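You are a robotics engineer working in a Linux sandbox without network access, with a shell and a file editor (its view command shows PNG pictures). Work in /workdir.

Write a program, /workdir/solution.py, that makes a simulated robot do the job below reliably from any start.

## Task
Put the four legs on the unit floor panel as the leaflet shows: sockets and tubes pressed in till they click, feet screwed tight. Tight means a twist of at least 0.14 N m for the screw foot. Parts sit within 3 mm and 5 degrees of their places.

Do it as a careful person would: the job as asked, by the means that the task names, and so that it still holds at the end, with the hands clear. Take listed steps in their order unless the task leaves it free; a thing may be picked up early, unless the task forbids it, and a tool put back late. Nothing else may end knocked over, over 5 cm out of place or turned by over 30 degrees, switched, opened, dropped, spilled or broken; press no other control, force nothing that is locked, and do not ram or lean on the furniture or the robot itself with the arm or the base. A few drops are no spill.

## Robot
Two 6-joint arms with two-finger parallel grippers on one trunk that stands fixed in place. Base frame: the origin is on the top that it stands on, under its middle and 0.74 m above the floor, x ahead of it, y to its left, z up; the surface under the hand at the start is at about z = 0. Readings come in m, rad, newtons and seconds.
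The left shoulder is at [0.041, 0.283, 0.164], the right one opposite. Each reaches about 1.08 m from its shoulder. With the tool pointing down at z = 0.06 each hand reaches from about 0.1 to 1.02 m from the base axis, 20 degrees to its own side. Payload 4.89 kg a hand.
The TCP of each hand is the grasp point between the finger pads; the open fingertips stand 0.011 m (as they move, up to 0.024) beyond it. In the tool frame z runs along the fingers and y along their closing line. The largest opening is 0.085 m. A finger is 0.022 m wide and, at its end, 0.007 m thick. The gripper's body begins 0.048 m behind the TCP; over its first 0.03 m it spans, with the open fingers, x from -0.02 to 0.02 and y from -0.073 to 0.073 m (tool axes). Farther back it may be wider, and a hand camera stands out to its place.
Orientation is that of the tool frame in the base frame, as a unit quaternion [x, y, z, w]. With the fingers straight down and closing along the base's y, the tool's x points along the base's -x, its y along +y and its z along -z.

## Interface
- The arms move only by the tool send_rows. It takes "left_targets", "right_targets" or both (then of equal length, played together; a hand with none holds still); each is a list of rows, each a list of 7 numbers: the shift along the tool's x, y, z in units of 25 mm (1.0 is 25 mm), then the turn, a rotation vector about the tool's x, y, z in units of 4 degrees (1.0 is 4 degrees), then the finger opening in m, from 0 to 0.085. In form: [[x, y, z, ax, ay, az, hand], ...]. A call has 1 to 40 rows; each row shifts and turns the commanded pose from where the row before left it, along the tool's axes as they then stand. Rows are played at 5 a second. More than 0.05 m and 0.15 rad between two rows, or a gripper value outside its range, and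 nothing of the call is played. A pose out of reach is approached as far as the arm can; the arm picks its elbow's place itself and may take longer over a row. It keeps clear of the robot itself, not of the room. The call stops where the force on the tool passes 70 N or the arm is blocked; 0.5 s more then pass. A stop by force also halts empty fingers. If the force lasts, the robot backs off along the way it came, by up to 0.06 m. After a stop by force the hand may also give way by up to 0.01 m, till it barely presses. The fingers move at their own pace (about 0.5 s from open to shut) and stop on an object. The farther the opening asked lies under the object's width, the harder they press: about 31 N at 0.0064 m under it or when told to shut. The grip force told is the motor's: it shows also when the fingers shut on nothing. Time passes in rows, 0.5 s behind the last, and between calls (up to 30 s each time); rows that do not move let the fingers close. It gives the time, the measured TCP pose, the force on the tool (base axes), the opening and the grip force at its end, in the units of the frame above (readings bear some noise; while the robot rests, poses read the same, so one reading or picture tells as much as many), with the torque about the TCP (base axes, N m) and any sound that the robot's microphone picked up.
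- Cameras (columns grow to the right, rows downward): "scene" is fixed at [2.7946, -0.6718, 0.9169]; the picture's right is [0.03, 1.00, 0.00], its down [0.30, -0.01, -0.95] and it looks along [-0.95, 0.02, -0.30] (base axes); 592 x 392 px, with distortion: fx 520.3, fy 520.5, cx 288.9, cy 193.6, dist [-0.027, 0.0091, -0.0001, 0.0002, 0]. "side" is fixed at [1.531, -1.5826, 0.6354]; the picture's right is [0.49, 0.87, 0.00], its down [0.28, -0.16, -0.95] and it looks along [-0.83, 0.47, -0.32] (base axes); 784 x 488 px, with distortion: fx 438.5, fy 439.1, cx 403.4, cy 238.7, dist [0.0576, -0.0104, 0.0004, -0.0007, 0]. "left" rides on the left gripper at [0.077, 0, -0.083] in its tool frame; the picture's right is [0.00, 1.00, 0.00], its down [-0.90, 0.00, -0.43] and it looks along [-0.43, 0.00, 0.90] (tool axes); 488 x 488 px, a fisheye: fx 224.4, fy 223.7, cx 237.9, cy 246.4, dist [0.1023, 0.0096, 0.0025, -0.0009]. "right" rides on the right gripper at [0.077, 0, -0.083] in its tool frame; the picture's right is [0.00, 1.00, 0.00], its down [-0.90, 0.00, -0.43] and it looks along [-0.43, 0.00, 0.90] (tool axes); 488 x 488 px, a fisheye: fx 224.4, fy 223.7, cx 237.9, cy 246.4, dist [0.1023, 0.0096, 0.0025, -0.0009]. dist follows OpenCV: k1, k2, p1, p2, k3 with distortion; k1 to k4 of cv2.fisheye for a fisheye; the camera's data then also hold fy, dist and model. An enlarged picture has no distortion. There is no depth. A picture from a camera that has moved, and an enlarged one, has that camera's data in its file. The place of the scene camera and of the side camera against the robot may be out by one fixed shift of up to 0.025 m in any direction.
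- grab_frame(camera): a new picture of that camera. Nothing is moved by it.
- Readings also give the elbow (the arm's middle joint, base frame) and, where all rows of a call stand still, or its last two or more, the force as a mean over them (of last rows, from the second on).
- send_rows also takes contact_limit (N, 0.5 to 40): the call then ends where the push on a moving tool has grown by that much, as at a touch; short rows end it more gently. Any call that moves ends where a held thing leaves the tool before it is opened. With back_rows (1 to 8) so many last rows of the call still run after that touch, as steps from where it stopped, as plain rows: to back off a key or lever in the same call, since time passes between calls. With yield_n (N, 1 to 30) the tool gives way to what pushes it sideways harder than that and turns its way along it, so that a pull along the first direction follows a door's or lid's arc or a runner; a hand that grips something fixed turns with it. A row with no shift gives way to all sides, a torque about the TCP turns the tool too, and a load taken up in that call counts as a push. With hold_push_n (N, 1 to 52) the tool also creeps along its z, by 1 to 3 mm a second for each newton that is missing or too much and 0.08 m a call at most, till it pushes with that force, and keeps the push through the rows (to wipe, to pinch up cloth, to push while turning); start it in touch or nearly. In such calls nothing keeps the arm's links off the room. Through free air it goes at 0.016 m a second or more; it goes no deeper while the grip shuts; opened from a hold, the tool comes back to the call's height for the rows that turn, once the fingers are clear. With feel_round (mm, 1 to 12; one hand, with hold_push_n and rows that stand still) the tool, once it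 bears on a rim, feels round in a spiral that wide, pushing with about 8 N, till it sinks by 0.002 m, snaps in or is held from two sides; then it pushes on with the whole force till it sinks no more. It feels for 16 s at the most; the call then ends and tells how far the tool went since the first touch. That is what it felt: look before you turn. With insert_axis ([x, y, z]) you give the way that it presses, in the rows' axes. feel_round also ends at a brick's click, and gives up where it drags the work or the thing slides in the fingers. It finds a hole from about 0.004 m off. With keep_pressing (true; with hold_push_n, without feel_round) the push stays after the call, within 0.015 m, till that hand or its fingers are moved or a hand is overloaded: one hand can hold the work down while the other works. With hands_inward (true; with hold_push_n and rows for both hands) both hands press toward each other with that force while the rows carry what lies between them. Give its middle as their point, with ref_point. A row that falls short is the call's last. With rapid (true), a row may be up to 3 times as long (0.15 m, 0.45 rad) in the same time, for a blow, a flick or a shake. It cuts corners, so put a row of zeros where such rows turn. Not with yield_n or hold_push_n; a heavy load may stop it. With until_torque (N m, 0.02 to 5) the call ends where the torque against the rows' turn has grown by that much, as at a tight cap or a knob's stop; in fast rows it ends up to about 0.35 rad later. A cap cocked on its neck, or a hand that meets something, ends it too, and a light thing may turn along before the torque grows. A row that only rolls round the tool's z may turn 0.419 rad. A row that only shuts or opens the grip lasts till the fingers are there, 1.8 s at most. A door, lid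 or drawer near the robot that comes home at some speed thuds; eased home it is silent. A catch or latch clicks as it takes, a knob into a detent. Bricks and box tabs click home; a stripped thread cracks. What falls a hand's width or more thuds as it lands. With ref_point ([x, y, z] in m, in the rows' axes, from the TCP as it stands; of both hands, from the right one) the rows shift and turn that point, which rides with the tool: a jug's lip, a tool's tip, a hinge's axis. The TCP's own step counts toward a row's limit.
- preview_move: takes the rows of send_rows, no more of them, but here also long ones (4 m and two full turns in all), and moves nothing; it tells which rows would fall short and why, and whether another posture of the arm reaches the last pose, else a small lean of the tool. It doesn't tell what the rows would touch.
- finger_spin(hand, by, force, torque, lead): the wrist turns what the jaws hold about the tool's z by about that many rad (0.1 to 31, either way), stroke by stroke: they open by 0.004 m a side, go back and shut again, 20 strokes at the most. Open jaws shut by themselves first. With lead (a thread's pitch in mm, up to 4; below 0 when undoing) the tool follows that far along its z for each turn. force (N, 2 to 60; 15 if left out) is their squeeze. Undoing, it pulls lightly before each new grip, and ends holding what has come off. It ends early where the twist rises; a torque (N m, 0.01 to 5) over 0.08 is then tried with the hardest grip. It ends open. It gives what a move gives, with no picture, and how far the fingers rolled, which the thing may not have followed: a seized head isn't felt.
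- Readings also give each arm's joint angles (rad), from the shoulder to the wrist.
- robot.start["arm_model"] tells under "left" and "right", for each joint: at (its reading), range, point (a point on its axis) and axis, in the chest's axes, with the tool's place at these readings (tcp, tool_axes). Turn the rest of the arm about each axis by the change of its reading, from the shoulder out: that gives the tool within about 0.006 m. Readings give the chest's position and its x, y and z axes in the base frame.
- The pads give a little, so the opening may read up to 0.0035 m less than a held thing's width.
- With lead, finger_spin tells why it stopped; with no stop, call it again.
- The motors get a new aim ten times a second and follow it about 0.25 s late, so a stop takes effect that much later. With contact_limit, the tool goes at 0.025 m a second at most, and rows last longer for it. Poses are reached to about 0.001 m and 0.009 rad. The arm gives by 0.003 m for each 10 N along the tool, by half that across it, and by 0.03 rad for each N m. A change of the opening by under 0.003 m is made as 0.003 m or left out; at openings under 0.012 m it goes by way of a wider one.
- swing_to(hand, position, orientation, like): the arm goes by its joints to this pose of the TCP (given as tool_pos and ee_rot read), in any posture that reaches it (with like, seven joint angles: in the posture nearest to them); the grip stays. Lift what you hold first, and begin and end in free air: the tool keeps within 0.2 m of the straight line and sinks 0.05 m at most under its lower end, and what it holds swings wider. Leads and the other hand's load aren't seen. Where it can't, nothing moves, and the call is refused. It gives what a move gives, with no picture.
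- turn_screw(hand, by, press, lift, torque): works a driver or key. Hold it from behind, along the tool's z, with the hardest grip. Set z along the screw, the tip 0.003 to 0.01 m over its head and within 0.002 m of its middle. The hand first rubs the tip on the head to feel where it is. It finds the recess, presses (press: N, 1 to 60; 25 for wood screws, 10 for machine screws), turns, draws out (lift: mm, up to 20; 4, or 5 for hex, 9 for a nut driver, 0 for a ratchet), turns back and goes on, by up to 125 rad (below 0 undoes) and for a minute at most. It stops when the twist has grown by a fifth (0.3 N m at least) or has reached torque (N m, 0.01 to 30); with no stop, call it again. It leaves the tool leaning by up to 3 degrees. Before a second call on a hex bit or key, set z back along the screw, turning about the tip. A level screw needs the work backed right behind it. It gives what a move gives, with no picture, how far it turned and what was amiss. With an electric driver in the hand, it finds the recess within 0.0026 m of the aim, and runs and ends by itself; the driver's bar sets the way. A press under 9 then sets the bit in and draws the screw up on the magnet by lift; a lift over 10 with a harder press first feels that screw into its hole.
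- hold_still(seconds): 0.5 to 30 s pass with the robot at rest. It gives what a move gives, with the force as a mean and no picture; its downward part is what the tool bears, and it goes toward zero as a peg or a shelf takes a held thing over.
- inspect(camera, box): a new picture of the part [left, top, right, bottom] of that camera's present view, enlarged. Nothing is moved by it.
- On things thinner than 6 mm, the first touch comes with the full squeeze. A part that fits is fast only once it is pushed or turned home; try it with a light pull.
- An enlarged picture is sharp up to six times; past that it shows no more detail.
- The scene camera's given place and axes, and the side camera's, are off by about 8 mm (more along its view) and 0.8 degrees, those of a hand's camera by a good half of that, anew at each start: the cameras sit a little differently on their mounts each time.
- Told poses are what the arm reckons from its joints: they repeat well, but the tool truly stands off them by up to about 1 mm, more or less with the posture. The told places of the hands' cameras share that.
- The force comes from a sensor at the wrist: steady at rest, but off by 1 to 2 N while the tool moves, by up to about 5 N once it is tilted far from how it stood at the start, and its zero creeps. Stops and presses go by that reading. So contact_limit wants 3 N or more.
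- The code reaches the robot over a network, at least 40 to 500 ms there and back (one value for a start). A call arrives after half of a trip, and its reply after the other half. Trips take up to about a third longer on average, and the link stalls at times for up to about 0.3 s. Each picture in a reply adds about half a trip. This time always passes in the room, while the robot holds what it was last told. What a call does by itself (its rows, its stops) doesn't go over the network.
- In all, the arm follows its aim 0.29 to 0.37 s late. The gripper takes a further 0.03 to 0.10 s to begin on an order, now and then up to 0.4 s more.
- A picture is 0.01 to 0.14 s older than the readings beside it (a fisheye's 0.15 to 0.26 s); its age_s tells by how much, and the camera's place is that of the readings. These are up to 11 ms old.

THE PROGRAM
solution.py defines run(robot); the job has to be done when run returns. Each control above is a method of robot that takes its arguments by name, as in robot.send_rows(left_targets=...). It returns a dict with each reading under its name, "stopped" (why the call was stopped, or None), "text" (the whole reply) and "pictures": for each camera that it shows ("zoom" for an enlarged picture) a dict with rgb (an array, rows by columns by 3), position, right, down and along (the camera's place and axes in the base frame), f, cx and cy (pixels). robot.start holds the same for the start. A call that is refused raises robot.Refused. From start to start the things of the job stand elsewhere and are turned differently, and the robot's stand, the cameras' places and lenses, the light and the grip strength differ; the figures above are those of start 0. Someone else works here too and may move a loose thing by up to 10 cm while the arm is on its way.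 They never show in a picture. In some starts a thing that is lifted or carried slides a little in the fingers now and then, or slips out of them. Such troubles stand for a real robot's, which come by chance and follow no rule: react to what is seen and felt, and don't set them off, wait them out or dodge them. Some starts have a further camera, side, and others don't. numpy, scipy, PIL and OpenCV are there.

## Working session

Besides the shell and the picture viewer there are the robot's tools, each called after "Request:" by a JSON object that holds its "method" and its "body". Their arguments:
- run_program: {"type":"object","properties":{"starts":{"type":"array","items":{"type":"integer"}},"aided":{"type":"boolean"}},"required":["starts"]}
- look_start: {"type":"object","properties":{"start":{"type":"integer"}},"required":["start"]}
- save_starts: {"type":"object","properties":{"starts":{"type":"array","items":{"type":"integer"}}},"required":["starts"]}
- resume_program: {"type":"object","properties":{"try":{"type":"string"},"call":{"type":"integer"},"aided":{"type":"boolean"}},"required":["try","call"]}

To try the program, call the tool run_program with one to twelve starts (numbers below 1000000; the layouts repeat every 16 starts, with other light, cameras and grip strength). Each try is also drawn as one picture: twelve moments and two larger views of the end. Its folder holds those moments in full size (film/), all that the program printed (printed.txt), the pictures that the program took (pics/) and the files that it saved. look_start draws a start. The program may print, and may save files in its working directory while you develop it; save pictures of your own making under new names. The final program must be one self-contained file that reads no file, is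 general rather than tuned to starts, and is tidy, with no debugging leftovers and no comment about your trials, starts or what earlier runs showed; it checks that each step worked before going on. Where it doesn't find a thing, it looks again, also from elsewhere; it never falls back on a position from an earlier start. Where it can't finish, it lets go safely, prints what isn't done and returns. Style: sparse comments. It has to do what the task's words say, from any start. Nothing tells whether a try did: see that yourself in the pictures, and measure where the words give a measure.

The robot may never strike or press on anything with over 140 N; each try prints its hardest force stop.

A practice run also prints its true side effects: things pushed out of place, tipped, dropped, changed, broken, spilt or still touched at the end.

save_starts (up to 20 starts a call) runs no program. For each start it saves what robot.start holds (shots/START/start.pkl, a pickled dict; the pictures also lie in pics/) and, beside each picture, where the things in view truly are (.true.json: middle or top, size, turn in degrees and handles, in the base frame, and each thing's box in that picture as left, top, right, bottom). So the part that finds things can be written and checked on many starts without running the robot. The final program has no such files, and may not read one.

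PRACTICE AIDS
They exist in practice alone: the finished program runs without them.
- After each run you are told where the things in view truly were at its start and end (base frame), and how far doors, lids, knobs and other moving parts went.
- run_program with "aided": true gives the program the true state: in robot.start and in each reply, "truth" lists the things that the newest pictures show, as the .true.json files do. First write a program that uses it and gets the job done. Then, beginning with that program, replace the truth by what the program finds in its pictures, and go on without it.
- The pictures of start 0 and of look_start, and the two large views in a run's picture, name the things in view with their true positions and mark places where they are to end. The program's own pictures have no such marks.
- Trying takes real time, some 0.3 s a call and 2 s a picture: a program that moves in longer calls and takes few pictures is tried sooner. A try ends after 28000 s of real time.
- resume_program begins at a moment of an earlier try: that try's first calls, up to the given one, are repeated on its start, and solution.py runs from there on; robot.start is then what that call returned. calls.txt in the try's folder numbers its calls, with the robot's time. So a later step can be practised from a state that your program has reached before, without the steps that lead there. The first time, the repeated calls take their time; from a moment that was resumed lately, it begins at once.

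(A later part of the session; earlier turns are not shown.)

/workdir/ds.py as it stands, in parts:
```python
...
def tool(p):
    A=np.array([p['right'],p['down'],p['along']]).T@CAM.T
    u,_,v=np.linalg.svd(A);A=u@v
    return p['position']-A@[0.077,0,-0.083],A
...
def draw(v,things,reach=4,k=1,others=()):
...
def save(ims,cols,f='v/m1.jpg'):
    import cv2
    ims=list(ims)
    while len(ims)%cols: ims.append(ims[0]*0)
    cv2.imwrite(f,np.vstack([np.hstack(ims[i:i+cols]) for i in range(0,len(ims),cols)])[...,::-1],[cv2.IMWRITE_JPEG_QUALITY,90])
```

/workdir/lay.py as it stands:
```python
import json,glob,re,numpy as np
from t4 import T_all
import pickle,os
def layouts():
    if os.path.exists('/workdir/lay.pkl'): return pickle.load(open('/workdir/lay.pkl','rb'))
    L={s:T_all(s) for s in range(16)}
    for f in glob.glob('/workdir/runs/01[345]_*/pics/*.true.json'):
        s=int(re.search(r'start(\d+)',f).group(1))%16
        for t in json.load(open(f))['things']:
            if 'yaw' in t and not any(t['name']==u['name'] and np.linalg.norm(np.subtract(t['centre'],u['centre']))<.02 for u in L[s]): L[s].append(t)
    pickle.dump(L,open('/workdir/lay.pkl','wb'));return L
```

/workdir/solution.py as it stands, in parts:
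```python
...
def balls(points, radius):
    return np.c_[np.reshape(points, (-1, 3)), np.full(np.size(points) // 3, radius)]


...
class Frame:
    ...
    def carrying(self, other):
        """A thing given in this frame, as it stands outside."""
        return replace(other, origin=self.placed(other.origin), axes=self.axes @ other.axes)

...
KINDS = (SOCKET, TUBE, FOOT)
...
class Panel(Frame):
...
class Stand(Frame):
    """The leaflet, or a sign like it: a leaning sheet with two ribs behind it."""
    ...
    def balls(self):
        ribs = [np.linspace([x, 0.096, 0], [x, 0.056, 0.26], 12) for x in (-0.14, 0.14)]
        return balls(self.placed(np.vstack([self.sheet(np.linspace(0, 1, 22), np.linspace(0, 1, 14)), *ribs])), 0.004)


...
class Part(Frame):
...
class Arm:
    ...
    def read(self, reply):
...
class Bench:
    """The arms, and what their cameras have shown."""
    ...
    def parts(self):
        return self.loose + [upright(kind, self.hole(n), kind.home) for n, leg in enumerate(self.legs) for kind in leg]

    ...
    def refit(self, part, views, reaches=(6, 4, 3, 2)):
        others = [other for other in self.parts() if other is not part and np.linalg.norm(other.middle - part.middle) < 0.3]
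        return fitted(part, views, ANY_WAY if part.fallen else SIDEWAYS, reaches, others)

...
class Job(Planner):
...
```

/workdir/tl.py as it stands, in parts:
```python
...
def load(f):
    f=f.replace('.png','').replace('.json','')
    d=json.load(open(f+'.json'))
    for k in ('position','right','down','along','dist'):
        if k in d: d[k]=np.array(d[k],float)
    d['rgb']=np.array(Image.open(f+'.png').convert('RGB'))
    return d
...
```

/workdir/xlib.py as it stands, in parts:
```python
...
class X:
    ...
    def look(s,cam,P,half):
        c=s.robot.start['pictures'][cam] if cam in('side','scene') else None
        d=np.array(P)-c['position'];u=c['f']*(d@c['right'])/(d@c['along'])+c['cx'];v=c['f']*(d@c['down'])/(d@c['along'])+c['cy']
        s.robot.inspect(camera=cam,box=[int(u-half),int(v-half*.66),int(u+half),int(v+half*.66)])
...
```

Request:
{"method": "run_program", "body": {"starts": [45,17], "aided": true}}

```text
start 45: the program ran to its end; ended at 1459 s after 1188 calls; force stops 0; side effects: uf foot2 is still touched; picture: runs/016_start45/film.png
truly, at the start (base frame, m): unit floor panel middle [0.513, 0.179, 0.009], turned 134.0 degrees; leg socket middle [0.728, -0.082, 0.032], turned 138.0 degrees; leg tube middle [0.856, 0.058, 0.059], turned 138.0 degrees; screw foot middle [0.305, 0.331, 0.037], turned 134.0 degrees; leg socket middle [0.654, -0.015, 0.032], turned 138.0 degrees; leg tube middle [0.441, 0.464, 0.059], turned 134.0 degrees; screw foot middle [0.236, 0.403, 0.037], turned 134.0 degrees; leg socket middle [0.79, -0.014, 0.032], turned 138.0 degrees; leg tube middle [0.782, 0.126, 0.059], turned 138.0 degrees; screw foot middle [0.371, 0.395, 0.037], turned 134.0 degrees; leg socket middle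 [0.716, 0.053, 0.032], turned 138.0 degrees; leg tube middle [0.372, 0.535, 0.059], turned 134.0 degrees; screw foot middle [0.301, 0.467, 0.037], turned 134.0 degrees
truly, at the end (base frame, m): unit floor panel middle [0.51, 0.211, 0.009], turned 114.0 degrees; leg socket middle [0.459, 0.09, 0.027], turned 134.0 degrees; leg tube middle [0.633, 0.168, 0.074], turned 118.0 degrees; screw foot middle [0.292, 0.343, 0.037], turned 132.0 degrees; leg socket middle [0.385, 0.254, 0.027], turned 148.0 degrees; leg tube middle [0.385, 0.254, 0.074], turned 72.0 degrees; screw foot middle [0.226, 0.417, 0.037], turned 132.0 degrees; leg socket middle [0.633, 0.168, 0.027], turned 133.0 degrees; leg tube middle [0.459, 0.09, 0.074], turned 103.0 degrees; screw foot middle [0.633, 0.168, 0.116], turned 91.0 degrees; leg socket middle [0.558, 0.332, 0.027], turned 134.0 degrees; leg tube middle [0.558, 0.332, 0.074], turned 70.0 degrees; screw foot middle [0.294, 0.478, 0.037], turned 131.0 degrees; unit floor parts board middle [0.762, 0.02, 0.013], turned 137.0 degrees; unit floor leaflet middle [0.302, -0.075, 0.133], turned 140.0 degrees; unit floor parts board middle [0.334, 0.447, 0.023], turned 131.0 degrees
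sh_n': 4, 'until_torque': 0.08} p=[0.6653 0.1626 0.1406] F=[2.4 0.2 0.3] Tz=-0.28 w=0.0479 stopped in row 2 (left hand): the torque 
[1107 1330s]    l {'hold_push_n': 4, 'until_torque': 0.08} p=[0.6662 0.1629 0.141 ] F=[4.7 1.6 0.8] Tz=-0.31 w=0.0471 stopped in row 2 (left hand): the torque 
[1110 1333s]    l {'hold_push_n': 4, 'until_torque': 0.08} p=[0.6665 0.1626 0.1411] F=[2.9 1.8 1.7] Tz=-0.33 w=0.0467 stopped in row 2 (left hand): the torque 
[1113 1336s]    l {'hold_push_n': 4, 'until_torque': 0.08} p=[0.6674 0.1631 0.1411] F=[3.3 1.5 0.8] Tz=-0.32 w=0.0464 stopped in row 2 (left hand): the torque 
[1116 1339s]    l {'hold_push_n': 4, 'until_torque': 0.08} p=[0.6674 0.163  0.1411] F=[2.3 0.9 1.1] Tz=-0.31 w=0.0464 stopped in row 2 (left hand): the torque 
[1119 1342s]    l {'hold_push_n': 4, 'until_torque': 0.08} p=[0.6689 0.1634 0.1412] F=[7.1 0.9 0.8] Tz=-0.35 w=0.0441 stopped in row 2 (left hand): the torque 
[1120 1343s]    l {} p=[0.6695 0.1623 0.1424] F=[1.9 0.3 0.7] Tz=-0.05 w=0.0 stopped in row 1 (left hand): the held t 
[1120 1343s] >> the left arm didn't get there: stopped in row 1 (left hand): the held thing left the tool; the commanded pose is now the measured one
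[1122 1346s] survey [array([0.6695, 0.1622, 0.1424]), array([0.6444, 0.1776, 0.018 ])]
[1134 1366s] find_stands [(array([ 0.3024, -0.0756]), 140.3), (array([ 0.7196, -0.272 ]), 45.2)]
[1134 1366s] find_parts missing [0, 0, 0] []
[1134 1366s] screw hole 0
[1139 1374s]    l {'contact_limit': 6} p=[0.634  0.1687 0.1582] F=[0. 1. 1.] Tz=-0.04 w=0.076  
[1142 1378s] >> the fingers didn't close on the foot
[1144 1381s] survey [array([0.6347, 0.1693, 0.1643]), array([0.6335, 0.1695, 0.018 ])]
[1157 1406s] find_stands [(array([ 0.3024, -0.0756]), 140.3), (array([ 0.7196, -0.272 ]), 45.2)]
[1157 1406s] find_parts missing [0, 0, 0] []
[1157 1406s] screw hole 0
[1162 1414s]    l {'contact_limit': 6} p=[0.6336 0.1681 0.1595] F=[0.2 1.1 0.5] Tz=-0.04 w=0.076  
[1165 1418s] >> the fingers didn't close on the foot
[1167 1422s] survey [array([0.6337, 0.1671, 0.1642]), array([0.6333, 0.1687, 0.018 ])]
[1180 1447s] find_stands [(array([ 0.3024, -0.0756]), 140.3), (array([ 0.7196, -0.272 ]), 45.2)]
[1180 1447s] find_parts missing [0, 0, 0] []
[1180 1447s] screw hole 0
[1185 1455s]    l {'contact_limit': 6} p=[0.6334 0.1673 0.1589] F=[0.  1.4 0.2] Tz=-0.04 w=0.076  
[1188 1459s] >> the fingers didn't close on the foot
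[1188 1459s] >> not done: the fingers didn't close on the foot
[1188 1459s] end

start 17: the program ran to its end; ended at 346 s after 186 calls; force stops 0; side effects: none; picture: runs/016_start17/film.png
truly, at the start (base frame, m): unit floor panel middle [0.496, -0.081, 0.009], turned 130.0 degrees; leg socket middle [0.716, -0.357, 0.032], turned 133.0 degrees; leg tube middle [0.856, -0.229, 0.059], turned 133.0 degrees; screw foot middle [0.293, 0.06, 0.037], turned 135.0 degrees; leg socket middle [0.649, -0.284, 0.032], turned 133.0 degrees; leg tube middle [0.428, 0.194, 0.059], turned 135.0 degrees; screw foot middle [0.223, 0.131, 0.037], turned 135.0 degrees; leg socket middle [0.784, -0.295, 0.032], turned 133.0 degrees; leg tube middle [0.789, -0.155, 0.059], turned 133.0 degrees; screw foot middle [0.359, 0.125, 0.037], turned 135.0 degrees; leg socket middle [0.716, -0.221, 0.032], turned 133.0 degrees; leg tube middle [0.357, 0.265, 0.059], turned 135.0 degrees; screw foot middle [0.288, 0.196, 0.037], turned 135.0 degrees; unit floor parts board middle [0.756, -0.253, 0.013], turned 133.0 degrees; unit floor leaflet middle [0.315, -0.345, 0.133], turned 122.0 degrees; unit floor parts board middle [0.329, 0.166, 0.023], turned 135.0 degrees
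truly, at the end (base frame, m): unit floor panel middle [0.496, -0.08, 0.009], turned 130.0 degrees; leg socket middle [0.48, -0.211, 0.027], turned 147.0 degrees; leg tube middle [0.856, -0.229, 0.059], turned 133.0 degrees; screw foot middle [0.293, 0.06, 0.037], turned 135.0 degrees; leg socket middle [0.365, -0.073, 0.027], turned 163.0 degrees; leg tube middle [0.51, 0.049, 0.074], turned 119.0 degrees; screw foot middle [0.223, 0.131, 0.037], turned 135.0 degrees; leg socket middle [0.626, -0.089, 0.027], turned 133.0 degrees; leg tube middle [0.789, -0.155, 0.059], turned 133.0 degrees; screw foot middle [0.359, 0.125, 0.037], turned 135.0 degrees; leg socket middle [0.51, 0.049, 0.027], turned 161.0 degrees; leg tube middle [0.365, -0.073, 0.074], turned 91.0 degrees; screw foot middle [0.288, 0.196, 0.037], turned 135.0 degrees; unit floor parts board middle [0.756, -0.253, 0.013], turned 133.0 degrees
ush_n': 24} p=[ 0.3636 -0.0735  0.048 ] F=[-5.  -3.7 22.2] Tz=-0.07 w=0.0415  ['heard: snap']
[98 176s] pick socket [ 0.7157 -0.2216  0.032 ] right spin 345 lean 15 hole 1 cost 1.53
[103 187s]    r {'contact_limit': 6} p=[ 0.7124 -0.2214  0.0543] F=[0.6 0.1 0.2] Tz=0.02 w=0.0635  
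[111 201s]    r {'contact_limit': 5} p=[0.5059 0.0477 0.0508] F=[0.4 0.  0.6] Tz=0.03 w=0.0403 stopped in row 12 (right hand): the forc 
[112 203s]    r {'hold_push_n': 24} p=[0.5059 0.0475 0.0495] F=[-5.1 -4.  24.4] Tz=0.07 w=0.0403  ['heard: snap']
[114 206s] pick socket [ 0.7154 -0.3576  0.032 ] right spin 330 lean 15 hole 3 cost 1.74
[119 217s]    r {'contact_limit': 6} p=[ 0.7126 -0.356   0.0551] F=[0.5 0.1 0.2] Tz=-0.01 w=0.0655  
[127 230s]    r {'contact_limit': 5} p=[ 0.4768 -0.2102  0.0517] F=[0.1 0.2 1.1] Tz=0.0 w=0.042 stopped in row 12 (right hand): the forc 
[128 232s]    r {'hold_push_n': 24} p=[ 0.4761 -0.2104  0.0503] F=[-4.5 -1.5 23.8] Tz=-0.02 w=0.042  ['heard: snap']
[130 236s] pick socket [ 0.7831 -0.2952  0.032 ] left spin 330 lean 35 hole 0 cost 2.57
[136 255s]    l {'contact_limit': 6} p=[ 0.7765 -0.2902  0.056 ] F=[ 1.2  0.2 -1.3] Tz=-0.06 w=0.0644  
[144 269s]    l {'contact_limit': 5} p=[ 0.6181 -0.0846  0.0526] F=[ 1.   0.1 -1. ] Tz=-0.05 w=0.042 stopped in row 12 (left hand): the force 
[145 271s]    l {'hold_push_n': 24} p=[ 0.6173 -0.0844  0.0509] F=[-3.9  3.5 24.7] Tz=-0.01 w=0.042  ['heard: snap']
[147 275s] pick tube [0.4276 0.1959 0.059 ] left spin 345 lean -0 hole 1 cost 0.06
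[152 286s]    l {'contact_limit': 6} p=[0.4277 0.1953 0.0832] F=[-0.7  0.4  0.3] Tz=0.0 w=0.0539  
[160 299s]    l {'contact_limit': 5} p=[0.51   0.0495 0.0995] F=[ 0.8 -0.6  1.1] Tz=0.01 w=0.0313 stopped in row 18 (left hand): the force 
[161 301s]    l {'hold_push_n': 24} p=[0.5101 0.0489 0.0982] F=[-5.4 -0.4 21.7] Tz=0.07 w=0.0313  ['heard: snap']
[163 305s] pick tube [0.3569 0.2665 0.059 ] left spin 0 lean -0 hole 2 cost 0.23
[168 314s]    l {'contact_limit': 6} p=[0.3581 0.2657 0.0828] F=[ 0.  -0.1 -0.1] Tz=0.01 w=0.0531  
[176 330s]    l {'contact_limit': 5} p=[ 0.365  -0.073   0.0993] F=[1.1 0.1 1.7] Tz=0.01 w=0.0316 stopped in row 18 (left hand): the force 
[177 332s]    l {'hold_push_n': 24} p=[ 0.3652 -0.0736  0.0978] F=[-3.8  1.6 22. ] Tz=-0.05 w=0.0316  ['heard: snap']
[179 335s] pick tube [ 0.7894 -0.1555  0.059 ] left spin 90 lean -15 hole 3 cost 1.28
[185 344s] >> the tube isn't where it was
[186 346s] >> not done: out of the left arm's reach
[186 346s] end
```

```bash
cd /workdir && head -62 runs/016_start45/printed.txt | cut -c1-190; echo; head -14 runs/016_start17/printed.txt | cut -c1-190; ls runs/016_start17 | head -8; wc -l src/*
```

```text
[30 40s] find_stands [(array([ 0.3015, -0.0732]), 140.1), (array([-0.2172,  0.0786]), -134.8)]
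[52 78s] calibrate right [ 4.0443 -1.8825 -8.7079 -4.6765 -5.2725 -1.2461] views 7
[74 116s] calibrate left [ 3.0179  1.6782 -1.4945  0.1803  1.8421  3.2455] views 7
[74 116s] find_stands [(array([ 0.3024, -0.0756]), 140.3)]
[74 116s] find_parts missing [0, 0, 0] []
[75 130s] pick socket [ 0.7904 -0.0148  0.032 ] right spin 15 lean -0 hole 0 cost 0.42
[80 142s]    r {'contact_limit': 6} p=[ 0.7908 -0.0139  0.053 ] F=[ 0.7 -1.1 -0.1] Tz=0.0 w=0.0638  
[89 157s]    r {'contact_limit': 5} p=[0.6443 0.1794 0.0493] F=[1.  0.3 0.9] Tz=0.0 w=0.0422 stopped in row 12 (right hand): the forc 
[90 159s]    r {'hold_push_n': 24} p=[0.6446 0.1795 0.0482] F=[-2.3 -1.6 23.2] Tz=0.02 w=0.0422  ['heard: snap']
[92 162s] pick socket [ 0.7281 -0.0828  0.032 ] right spin 15 lean -0 hole 3 cost 0.14
[97 171s]    r {'contact_limit': 6} p=[ 0.7284 -0.0822  0.0524] F=[1.  0.6 0.2] Tz=0.01 w=0.065  
[106 185s]    r {'contact_limit': 5} p=[0.5071 0.0488 0.0575] F=[-0.2 -1.3  1. ] Tz=0.0 w=0.0422 stopped in row 7 (right hand): the force 
[106 185s] >> the socket didn't go in; aiming again
[112 192s]    r {'contact_limit': 5} p=[0.507  0.0488 0.0574] F=[ 0.2 -1.6 -1.1] Tz=-0.01 w=0.0422 stopped in row 8 (right hand): the force 
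[113 211s]    r {'hold_push_n': 8, 'feel_round': 4} p=[0.5072 0.0494 0.0488] F=[-4.3  0.1  9.4] Tz=0.03 w=0.0422  ['the right tool went since the first touch: [0.0, 0.0006, 0.0]']
[114 213s]    r {'hold_push_n': 24} p=[0.507  0.0498 0.0476] F=[-9.4 -3.6 24.2] Tz=0.03 w=0.0422  ['heard: snap']
[116 216s] pick socket [0.7166 0.0529 0.032 ] right spin 30 lean -0 hole 1 cost 0.22
[121 225s]    r {'contact_limit': 6} p=[0.7163 0.0536 0.0533] F=[0.1 0.  1. ] Tz=0.02 w=0.065  
[129 239s]    r {'contact_limit': 5} p=[0.5215 0.3105 0.0496] F=[0.7 0.6 1.7] Tz=0.01 w=0.0399 stopped in row 12 (right hand): the forc 
[130 241s]    r {'hold_push_n': 24} p=[0.5217 0.3109 0.0481] F=[-1.8 -4.8 25. ] Tz=-0.01 w=0.0399  ['heard: snap']
[132 245s] pick socket [ 0.6545 -0.0152  0.032 ] right spin 15 lean -0 hole 2 cost 0.23
[137 254s]    r {'contact_limit': 6} p=[ 0.6547 -0.0141  0.0524] F=[ 0.5 -0.1  0.5] Tz=0.02 w=0.065  
[145 266s]    r {'contact_limit': 5} p=[0.3842 0.1819 0.0583] F=[-0.1 -0.4  0.3] Tz=0.01 w=0.0422 stopped in row 8 (right hand): the force 
[145 266s] >> the socket didn't go in; aiming again
[151 274s]    r {'contact_limit': 5} p=[0.3849 0.1814 0.0586] F=[ 0.3 -0.3  0.1] Tz=0.02 w=0.0422 stopped in row 8 (right hand): the force 
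[152 277s]    r {'hold_push_n': 8, 'feel_round': 4} p=[0.3841 0.1812 0.0488] F=[0.6 0.6 1.4] Tz=0.03 w=0.0422 stopped in row 5 (right hand): it sank a ['the right tool went since the first t
[153 280s]    r {'hold_push_n': 24} p=[0.3838 0.1813 0.0476] F=[-3.8 -5.6 23.3] Tz=0.04 w=0.0422  ['heard: snap']
[155 283s] pick tube [0.8568 0.0579 0.059 ] left spin 345 lean -0 hole 0 cost 0.42
[162 304s]    l {'contact_limit': 6} p=[0.8578 0.0568 0.0814] F=[-0.3 -0.3  0.5] Tz=0.0 w=0.0543  
[171 319s]    l {'contact_limit': 5} p=[0.6444 0.178  0.1205] F=[ 0.  -0.3  1.2] Tz=0.02 w=0.0315 stopped in row 8 (left hand): the force  
[171 319s] >> the tube didn't go in; aiming again
[177 329s]    l {'contact_limit': 5} p=[0.6458 0.1785 0.0979] F=[ 0.7 -0.4  1.7] Tz=0.0 w=0.0312 stopped in row 18 (left hand): the force 
[178 331s]    l {'hold_push_n': 24} p=[0.6464 0.1785 0.0966] F=[-3.2  2.  23.8] Tz=0.04 w=0.0312  ['heard: snap']
[180 335s] pick tube [0.372  0.5358 0.059 ] left spin 45 lean -0 hole 1 cost 0.15
[186 346s]    l {'contact_limit': 6} p=[0.373  0.5351 0.0831] F=[-0.1 -0.2  0.4] Tz=0.0 w=0.0532  
[196 364s]    l {'contact_limit': 5} p=[0.522  0.3105 0.1013] F=[-0.2 -0.1  0.8] Tz=0.0 w=0.0319 stopped in row 18 (left hand): the force 
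[197 366s]    l {'hold_push_n': 24} p=[0.5221 0.3105 0.1002] F=[-5.9  0.2 23.8] Tz=0.03 w=0.0319  ['heard: snap']
[199 369s] pick tube [0.7831 0.1253 0.059 ] left spin 345 lean -0 hole 3 cost 0.17
[204 378s]    l {'contact_limit': 6} p=[0.7839 0.1238 0.0834] F=[-0.3 -0.1  0.6] Tz=0.0 w=0.0536  
[212 393s]    l {'contact_limit': 5} p=[0.5073 0.0478 0.0997] F=[-0.3  0.1  1.1] Tz=0.0 w=0.0315 stopped in row 18 (left hand): the force 
[213 396s]    l {'hold_push_n': 24} p=[0.5078 0.0479 0.0984] F=[-7.   4.2 23.9] Tz=0.08 w=0.0315  ['heard: snap']
[215 399s] pick tube [0.442  0.4639 0.059 ] left spin 30 lean -0 hole 2 cost 0.17
[221 410s]    l {'contact_limit': 6} p=[0.4429 0.4631 0.0827] F=[-0.6  0.3  0.6] Tz=-0.01 w=0.0532  
[229 424s]    l {'contact_limit': 5} p=[0.3834 0.18   0.0996] F=[-0.1  0.5  0.9] Tz=-0.01 w=0.0308 stopped in row 18 (left hand): the force 
[230 427s]    l {'hold_push_n': 24} p=[0.3836 0.1802 0.0984] F=[-6.4  6.3 23.8] Tz=-0.03 w=0.0308  ['heard: snap']
[232 430s] pick foot [0.3714 0.3958 0.037 ] left spin 15 lean -0 hole 0 cost 0.25
[237 440s]    l {'contact_limit': 6} p=[0.37   0.3939 0.0683] F=[-0.2  0.4  0.6] Tz=0.01 w=0.0764  
[246 455s]    l {'contact_limit': 5} p=[0.6438 0.1781 0.1776] F=[-2.   3.2  0.3] Tz=0.0 w=0.0536 stopped in row 8 (left hand): the force  
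[246 455s] >> the foot didn't go in; aiming again
[252 463s]    l {'contact_limit': 5} p=[0.6443 0.1783 0.1779] F=[-1.2  1.   0.4] Tz=0.0 w=0.0536 stopped in row 8 (left hand): the force  
[253 466s]    l {'hold_push_n': 8, 'feel_round': 4} p=[0.643  0.1791 0.1595] F=[-0.3  0.3  1.2] Tz=0.0 w=0.0536 stopped in row 5 (left hand): it sank an ['the left tool went since the first 
[255 469s] screw hole 0
[260 479s]    l {'contact_limit': 6} p=[0.6451 0.1767 0.1587] F=[-0.5  0.2  0.1] Tz=0.02 w=0.076  
[266 497s]    l {'hold_push_n': 4, 'until_torque': 0.08} p=[0.6469 0.1765 0.1563] F=[5.  1.7 2.9] Tz=0.01 w=0.054  
[276 519s]    l {'hold_push_n': 4, 'until_torque': 0.08} p=[0.6454 0.1756 0.151 ] F=[-0.2 -2.1  2. ] Tz=0.02 w=0.0536  
[286 541s]    l {'hold_push_n': 4, 'until_torque': 0.08} p=[0.6454 0.1761 0.1473] F=[-0.2 -2.2  4.5] Tz=0.02 w=0.0528  
[296 562s]    l {'hold_push_n': 4, 'until_torque': 0.08} p=[0.6468 0.1759 0.1441] F=[-0.1  0.4  0.1] Tz=-0.13 w=0.0536 stopped in row 24 (left hand): the torqu 
[299 565s]    l {'hold_push_n': 4, 'until_torque': 0.08} p=[0.6468 0.1759 0.1441] F=[-0.5  1.1  0.8] Tz=-0.14 w=0.0536 stopped in row 3 (left hand): the torque 
[302 568s]    l {'hold_push_n': 4, 'until_torque': 0.08} p=[0.6468 0.1759 0.1441] F=[-0.6  0.6  1. ] Tz=-0.14 w=0.0536 stopped in row 2 (left hand): the torque 
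[305 571s]    l {'hold_push_n': 4, 'until_torque': 0.08} p=[0.6468 0.1759 0.1441] F=[-0.4  0.7  0.5] Tz=-0.17 w=0.0536 stopped in row 2 (left hand): the torque 
[308 574s]    l {'hold_push_n': 4, 'until_torque': 0.08} p=[0.6468 0.1758 0.1441] F=[-0.2  0.5  0.3] Tz=-0.18 w=0.0536 stopped in row 2 (left hand): the torque 
[311 576s]    l {'hold_push_n': 4, 'until_torque': 0.08} p=[0.6468 0.1758 0.144 ] F=[-0.7  1.2  0.4] Tz=-0.19 w=0.0536 stopped in row 2 (left hand): the torque 

[30 44s] find_stands [(array([ 0.3099, -0.347 ]), 122.1)]
[52 82s] calibrate right [-2.2149  2.0646  2.7184 -1.9843 -4.8419  3.0064] views 7
[74 120s] calibrate left [-6.1208 -2.8649 -3.4755  0.8707  2.5298 -1.9378] views 7
[74 120s] find_stands [(array([ 0.3138, -0.3457]), 122.0)]
[74 120s] find_parts missing [0, 0, 0] []
[75 135s] pick socket [ 0.6479 -0.284   0.032 ] right spin 0 lean -0 hole 2 cost 0.65
[80 147s]    r {'contact_limit': 6} p=[ 0.6475 -0.2843  0.0529] F=[0.3 0.2 0.4] Tz=-0.01 w=0.0641  
[88 160s]    r {'contact_limit': 5} p=[ 0.3637 -0.0734  0.0579] F=[-1.  -0.5 -0.7] Tz=0.0 w=0.0415 stopped in row 7 (right hand): the force 
[88 160s] >> the socket didn't go in; aiming again
[94 168s]    r {'contact_limit': 5} p=[ 0.3646 -0.073   0.0589] F=[-0.3 -0.2  0.2] Tz=0.0 w=0.0415 stopped in row 7 (right hand): the force 
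[95 171s]    r {'hold_push_n': 8, 'feel_round': 4} p=[ 0.3641 -0.0738  0.0491] F=[ 0.  -0.4  1.3] Tz=-0.01 w=0.0415 stopped in row 5 (right hand): it sank a ['the right tool went since the f
[96 173s]    r {'hold_push_n': 24} p=[ 0.3636 -0.0735  0.048 ] F=[-5.  -3.7 22.2] Tz=-0.07 w=0.0415  ['heard: snap']
[98 176s] pick socket [ 0.7157 -0.2216  0.032 ] right spin 345 lean 15 hole 1 cost 1.53
[103 187s]    r {'contact_limit': 6} p=[ 0.7124 -0.2214  0.0543] F=[0.6 0.1 0.2] Tz=0.02 w=0.0635  
calls.txt
film
film.png
pics
printed.txt
solution.py
state_0007.pkl
state_0010.pkl
  165 src/a_geometry.py
  149 src/b_things.py
  168 src/c_vision.py
  118 src/d_arm.py
   47 src/e_route.py
  200 src/f_bench.py
   87 src/g_plan.py
  198 src/h_job.py
 1132 total
```

```bash
cd /workdir && grep -n "T=" xlib.py | cut -c1-400; grep -n "torque" xlib.py | cut -c1-200; cat > rp.py <<'EOF'
# replay saved looks offline
import pickle,glob,re,os,numpy as np,builtins
import solution as S
from solution import *
from tl import load
from ds import draw,save
print=builtins.print
KN={k.name:k for k in KINDS}
def states(run): return sorted(glob.glob(f'/workdir/runs/{run}/state_*.pkl'))
def restore(f):
    s=pickle.load(open(f,'rb'));J=Job.__new__(Job)
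    J.panel=s['panel'] and Panel(*s['panel']);J.stands=[Stand(*x) for x in s['stands']]
    J.loose=[Part(o,a,KN[k],su,fa) for o,a,k,su,fa in s['loose']];J.legs=[list(KINDS[:n]) for n in s['legs']];J.arms=[];J.tight=s['tight']
    for h,d in zip(('left','right'),s['arms']):
        a=Arm.__new__(Arm);a.hand=h;a.mount=d['mount'];a.held=d['held'] and Part(d['held'][0],d['held'][1],KN[d['held'][2]]);a.opening=d['opening'];a.joints=d['joints'];a.width=d['width'];a.tool=Frame(*d['tool']);a.parked=a.balls();a.clicks=0;J.arms.append(a)
    for k,v in s['extra'].items(): setattr(J,k,v)
    arm=J.arms[s['hand']=='right'];J.working=arm
    pf=glob.glob(os.path.dirname(f)+f"/pics/{s['n']:03d}_{s['hand']}.png")
    pic=load(pf[0]) if pf else None
    class R:
        def grab_frame(self,camera): return {'pictures':{camera:pic}}
    J.robot=R();w=Arm.wait;Arm.wait=lambda *a,**k:None
    v=LOOK(J,arm) if pic else None
    Arm.wait=w
    return J,arm,v,s
LOOK=Bench.look.__closure__[0].cell_contents if Bench.look.__closure__ and callable(Bench.look.__closure__[0].cell_contents) else Bench.look
EOF
ls runs/016_start17/pics | tail -4;  ls runs/016_start17 | tail -3
```

```text
15:        print(f"{tag} t={r['time_s']} p={r[h+'_tool_pos']} z={np.round(R[:2,2],4)} F={r[h+'_force']} T={r[h+'_ft_torque']} w={r[h+'_gripper_width']} g={r[h+'_grip_force']} q7={r[h+'_joint angles'][6]} stop={r['stopped']}",ex)
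15:        print(f"{tag} t={r['time_s']} p={r[h+'_tool_pos']} z={np.round(R[:2,2],4)} F={r[h+'_force']} T={r[h+'_ft_torque']} w={r[h+'_gripper_width']} g={r[h+'_grip_force']} q7={r[h+'_joint angles'][
215_left.json
215_left.png
218_left.json
218_left.png
state_0173.pkl
state_0182.pkl
state_0185.pkl
```

```bash
cd /workdir && cat e7.py | head -30 | cut -c1-200; head -12 runs/007_start13/printed.txt | cut -c1-220; sed -n 62,75p runs/016_start45/printed.txt | cut -c1-150; tail -5 runs/016_start45/calls.txt | cut -c1-200
```

```text
def run(robot):
    arms=[Arm(robot,h) for h in('left','right')]
    for a in arms:
        a.stand_up();print(a.hand,a.joints,a.position)
    for a in arms:
        home=a.joints.copy();wrist=a.position-HAND*a.axes[:,2]
        m=MIRROR[a.hand]
        for T in([0.15,-0.3,0],[0.15,0.15,0],[0.6,0.15,0],[0.65,-0.35,0]):
            q=aimed(a.hand,wrist,np.array(T)*m)
            if np.isnan(q).any(): print('skip',T);continue
            p=arc(a.hand,a.joints,q)
            try: a.follow(p);a.wait()
            except Trouble as e: print(e);continue
            print(np.round(a.joints,2),np.abs(a.joints-q).max().round(3))
            robot.grab_frame(camera=a.hand)
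        a.follow(arc(a.hand,a.joints,home))
send_rows  t=115.7 p=[0.6441, 0.1809, 0.1571] z=[0.0037 0.0015] F=[-0.5, 0.1, 2.8] T=[0.01, 0.03, 0.0] w=0.054 g=44.6 q7=0.963 stop=None []
send_rows roll 3.80 t=119.3 p=[0.6425, 0.1806, 0.1547] z=[-0.0021  0.0019] F=[-4.4, 0.6, 3.1] T=[-0.02, -0.08, 0.03] w=0.054 g=43.8 q7=-2.84 stop=None []
send_rows  t=121.4 p=[0.6424, 0.1806, 0.1547] z=[-0.0021  0.0019] F=[0.0, 0.1, 0.2] T=[-0.02, -0.01, 0.0] w=0.0664 g=0.1 q7=-2.84 stop=None []
send_rows roll -5.70 t=125.5 p=[0.6438, 0.1808, 0.1534] z=[0.0024 0.0015] F=[-0.2, -0.3, 0.3] T=[0.04, -0.06, 0.0] w=0.0664 g=0.1 q7=2.864 stop=None []
send_rows  t=127.1 p=[0.6438, 0.1808, 0.1539] z=[0.0033 0.0054] F=[0.0, -0.2, 0.0] T=[0.03, -0.02, -0.02] w=0.0528 g=44.0 q7=2.862 stop=None []
send_rows roll 5.70 t=132.3 p=[0.6438, 0.1808, 0.1501] z=[-0.0004  0.006 ] F=[-0.2, -0.4, 3.0] T=[0.0, -0.04, 0.02] w=0.0528 g=44.7 q7=-2.84 stop=None []
[('unit floor panel', [0.513, 0.18, 0.009], 134.0, 0), ('leg tube', [0.643, 0.18, 0.074], 134.0, 0), ('screw foot', [0.643, 0.18, 0.122], -50.0, 0), ('leg socket', [0.643, 0.18, 0.027], 138.0, 0)]
send_rows  t=134.6 p=[0.644, 0.1806, 0.1492] z=[-0.0004  0.006 ] F=[-0.1, -0.4, 0.3] T=[0.06, -0.03, 0.0] w=0.0664 g=0.0 q7=-2.84 stop=None []
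send_rows roll -5.70 t=138.6 p=[0.644, 0.1807, 0.149] z=[ 0. -0.] F=[0.2, 0.0, 0.0] T=[-0.01, 0.02, 0.0] w=0.0664 g=0.1 q7=2.864 stop=None []
send_rows  t=140.8 p=[0.644, 0.1808, 0.1494] z=[ 0. -0.] F=[0.0, 0.3, 0.0] T=[-0.05, -0.01, 0.0] w=0.054 g=45.1 q7=2.861 stop=None []
send_rows roll 5.70 t=145.6 p=[0.6438, 0.181, 0.1458] z=[ 0.0001 -0.002 ] F=[-0.1, 0.1, 2.9] T=[-0.02, -0.02, 0.04] w=0.054 g=44.6 q7=-2.845 stop=None []
[('unit floor panel', [0.513, 0.18, 0.009], 134.0, 0), ('leg tube', [0.643, 0.18, 0.074], 134.0, 0), ('screw foot', [0.643, 0.18, 0.119], -17.0, 0), ('leg socket', [0.643, 0.18, 0.027], 138.0, 0)]
[311 576s]    l {'hold_push_n': 4, 'until_torque': 0.08} p=[0.6468 0.1758 0.144 ] F=[-0.7  1.2  0.4] Tz=-0.19 w=0.0536 stopped in row 2 (left hand): t
[314 579s]    l {'hold_push_n': 4, 'until_torque': 0.08} p=[0.6468 0.1758 0.144 ] F=[-0.6  1.1  1. ] Tz=-0.2 w=0.0536 stopped in row 2 (left hand): th
[317 582s]    l {'hold_push_n': 4, 'until_torque': 0.08} p=[0.6468 0.1758 0.144 ] F=[-0.8  0.8  0.4] Tz=-0.25 w=0.0536 stopped in row 2 (left hand): t
[320 585s]    l {'hold_push_n': 4, 'until_torque': 0.08} p=[0.6468 0.1758 0.144 ] F=[-0.8  0.6  0.2] Tz=-0.25 w=0.0536 stopped in row 2 (left hand): t
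[323 588s]    l {'hold_push_n': 4, 'until_torque': 0.08} p=[0.6468 0.1757 0.144 ] F=[0.  0.9 0.7] Tz=-0.24 w=0.0536 stopped in row 2 (left hand): the 
[326 591s]    l {'hold_push_n': 4, 'until_torque': 0.08} p=[0.6468 0.1757 0.144 ] F=[-0.3  1.1  0.5] Tz=-0.26 w=0.0536 stopped in row 2 (left hand): t
[329 594s]    l {'hold_push_n': 4, 'until_torque': 0.08} p=[0.6467 0.1757 0.144 ] F=[-0.5  0.5  0.7] Tz=-0.25 w=0.0536 stopped in row 2 (left hand): t
[332 596s]    l {'hold_push_n': 4, 'until_torque': 0.08} p=[0.6467 0.1757 0.1439] F=[-0.2  0.4 -0.1] Tz=-0.27 w=0.0536 stopped in row 2 (left hand): t
[335 599s]    l {'hold_push_n': 4, 'until_torque': 0.08} p=[0.6468 0.1757 0.1439] F=[-0.4  0.4  0.3] Tz=-0.28 w=0.0536 stopped in row 2 (left hand): t
[338 602s]    l {'hold_push_n': 4, 'until_torque': 0.08} p=[0.6469 0.1755 0.1438] F=[0.7 0.3 0. ] Tz=-0.23 w=0.0532 stopped in row 2 (left hand): the 
[341 605s]    l {'hold_push_n': 4, 'until_torque': 0.08} p=[0.647  0.1754 0.1438] F=[0.  0.2 0.2] Tz=-0.25 w=0.0528 stopped in row 2 (left hand): the 
[344 608s]    l {'hold_push_n': 4, 'until_torque': 0.08} p=[0.6471 0.1753 0.1438] F=[-0.4  0.2  0.7] Tz=-0.25 w=0.0528 stopped in row 2 (left hand): t
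[347 610s]    l {'hold_push_n': 4, 'until_torque': 0.08} p=[0.6471 0.1753 0.1438] F=[-0.4  0.4  0.7] Tz=-0.26 w=0.0528 stopped in row 2 (left hand): t
[350 613s]    l {'hold_push_n': 4, 'until_torque': 0.08} p=[0.6471 0.1752 0.1437] F=[ 0.  -0.2  0.8] Tz=-0.26 w=0.0528 stopped in row 2 (left hand): t
1184 1452.5 s send_rows
1185 1454.7 s send_rows
1186 1455.6 s send_rows
1187 1456.5 s send_rows
1188 1458.7 s send_rows
```

```bash
cd /workdir && cat > mk.sh <<'EOF'
#!/bin/bash
cd /workdir && cat src/*.py > lib.py && cat src/*.py "$@" > solution.py && python3 -c "import solution" && wc -l lib.py
EOF
./mk.sh dbg.py; sed -i 's/from solution import \*/from lib import */' tp1.py
python3 - <<'EOF'
s=open('/workdir/rp.py').read()
s=s.replace("import solution as S\nfrom solution import *","from lib import *\nnp.set_printoptions(suppress=True,precision=2,linewidth=200)")
s=s.replace("""    pf=glob.glob(os.path.dirname(f)+f"/pics/{s['n']:03d}_{s['hand']}.png")
    pic=load(pf[0]) if pf else None""","""    d=os.path.dirname(f);pf=sorted([p for p in glob.glob(d+'/pics/*_left.png')+glob.glob(d+'/pics/*_right.png') if '/000_' not in p],key=lambda p:int(os.path.basename(p).split('_')[0]))
    pic=load(pf[sorted(glob.glob(d+'/state_*.pkl')).index(f)])""")
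s=s.replace("v=LOOK(J,arm) if pic else None","v=J.look(arm)")
s=s[:s.index("LOOK=Bench")]
s+='''def each(run,caller):
    for f in states(run):
        if pickle.load(open(f,'rb'))['caller'] in caller: yield restore(f)
def true(s,name,near):
    c=[t for t in s['truth'] or [] if name in t['name']]
    return min(c,key=lambda t:np.linalg.norm(np.array(t['centre'])-near)) if c else None
'''
open('/workdir/rp.py','w').write(s)
EOF
cat > tv7.py <<'EOF'
from rp import *
ims=[]
J,arm,v,s=restore(states('016_start17')[-1])
p=min(J.loose,key=lambda p:np.linalg.norm(p.middle-J.focus))
print(J.refit(p,[v],(10,7,5,3,2))[1],true(s,'tube',p.middle)['centre'],p.middle*1000)
ims.append(draw(v,[p],4,2))
for J,arm,v,s in each('016_start17',['aim']):
    held=arm.tool.carrying(arm.held)
    ims.append(draw(v,[held,J.panel]+J.parts(),3,2,others=[]))
save([i[100:800,150:826] for i in ims[:1]+ims[2:3]+ims[3:4]+ims[5:8]],3)
EOF
python3 tv7.py
```

```text
1132 lib.py
0.35294117647058826 [0.789, -0.155, 0.059] [ 787.91 -147.59   59.  ]
```

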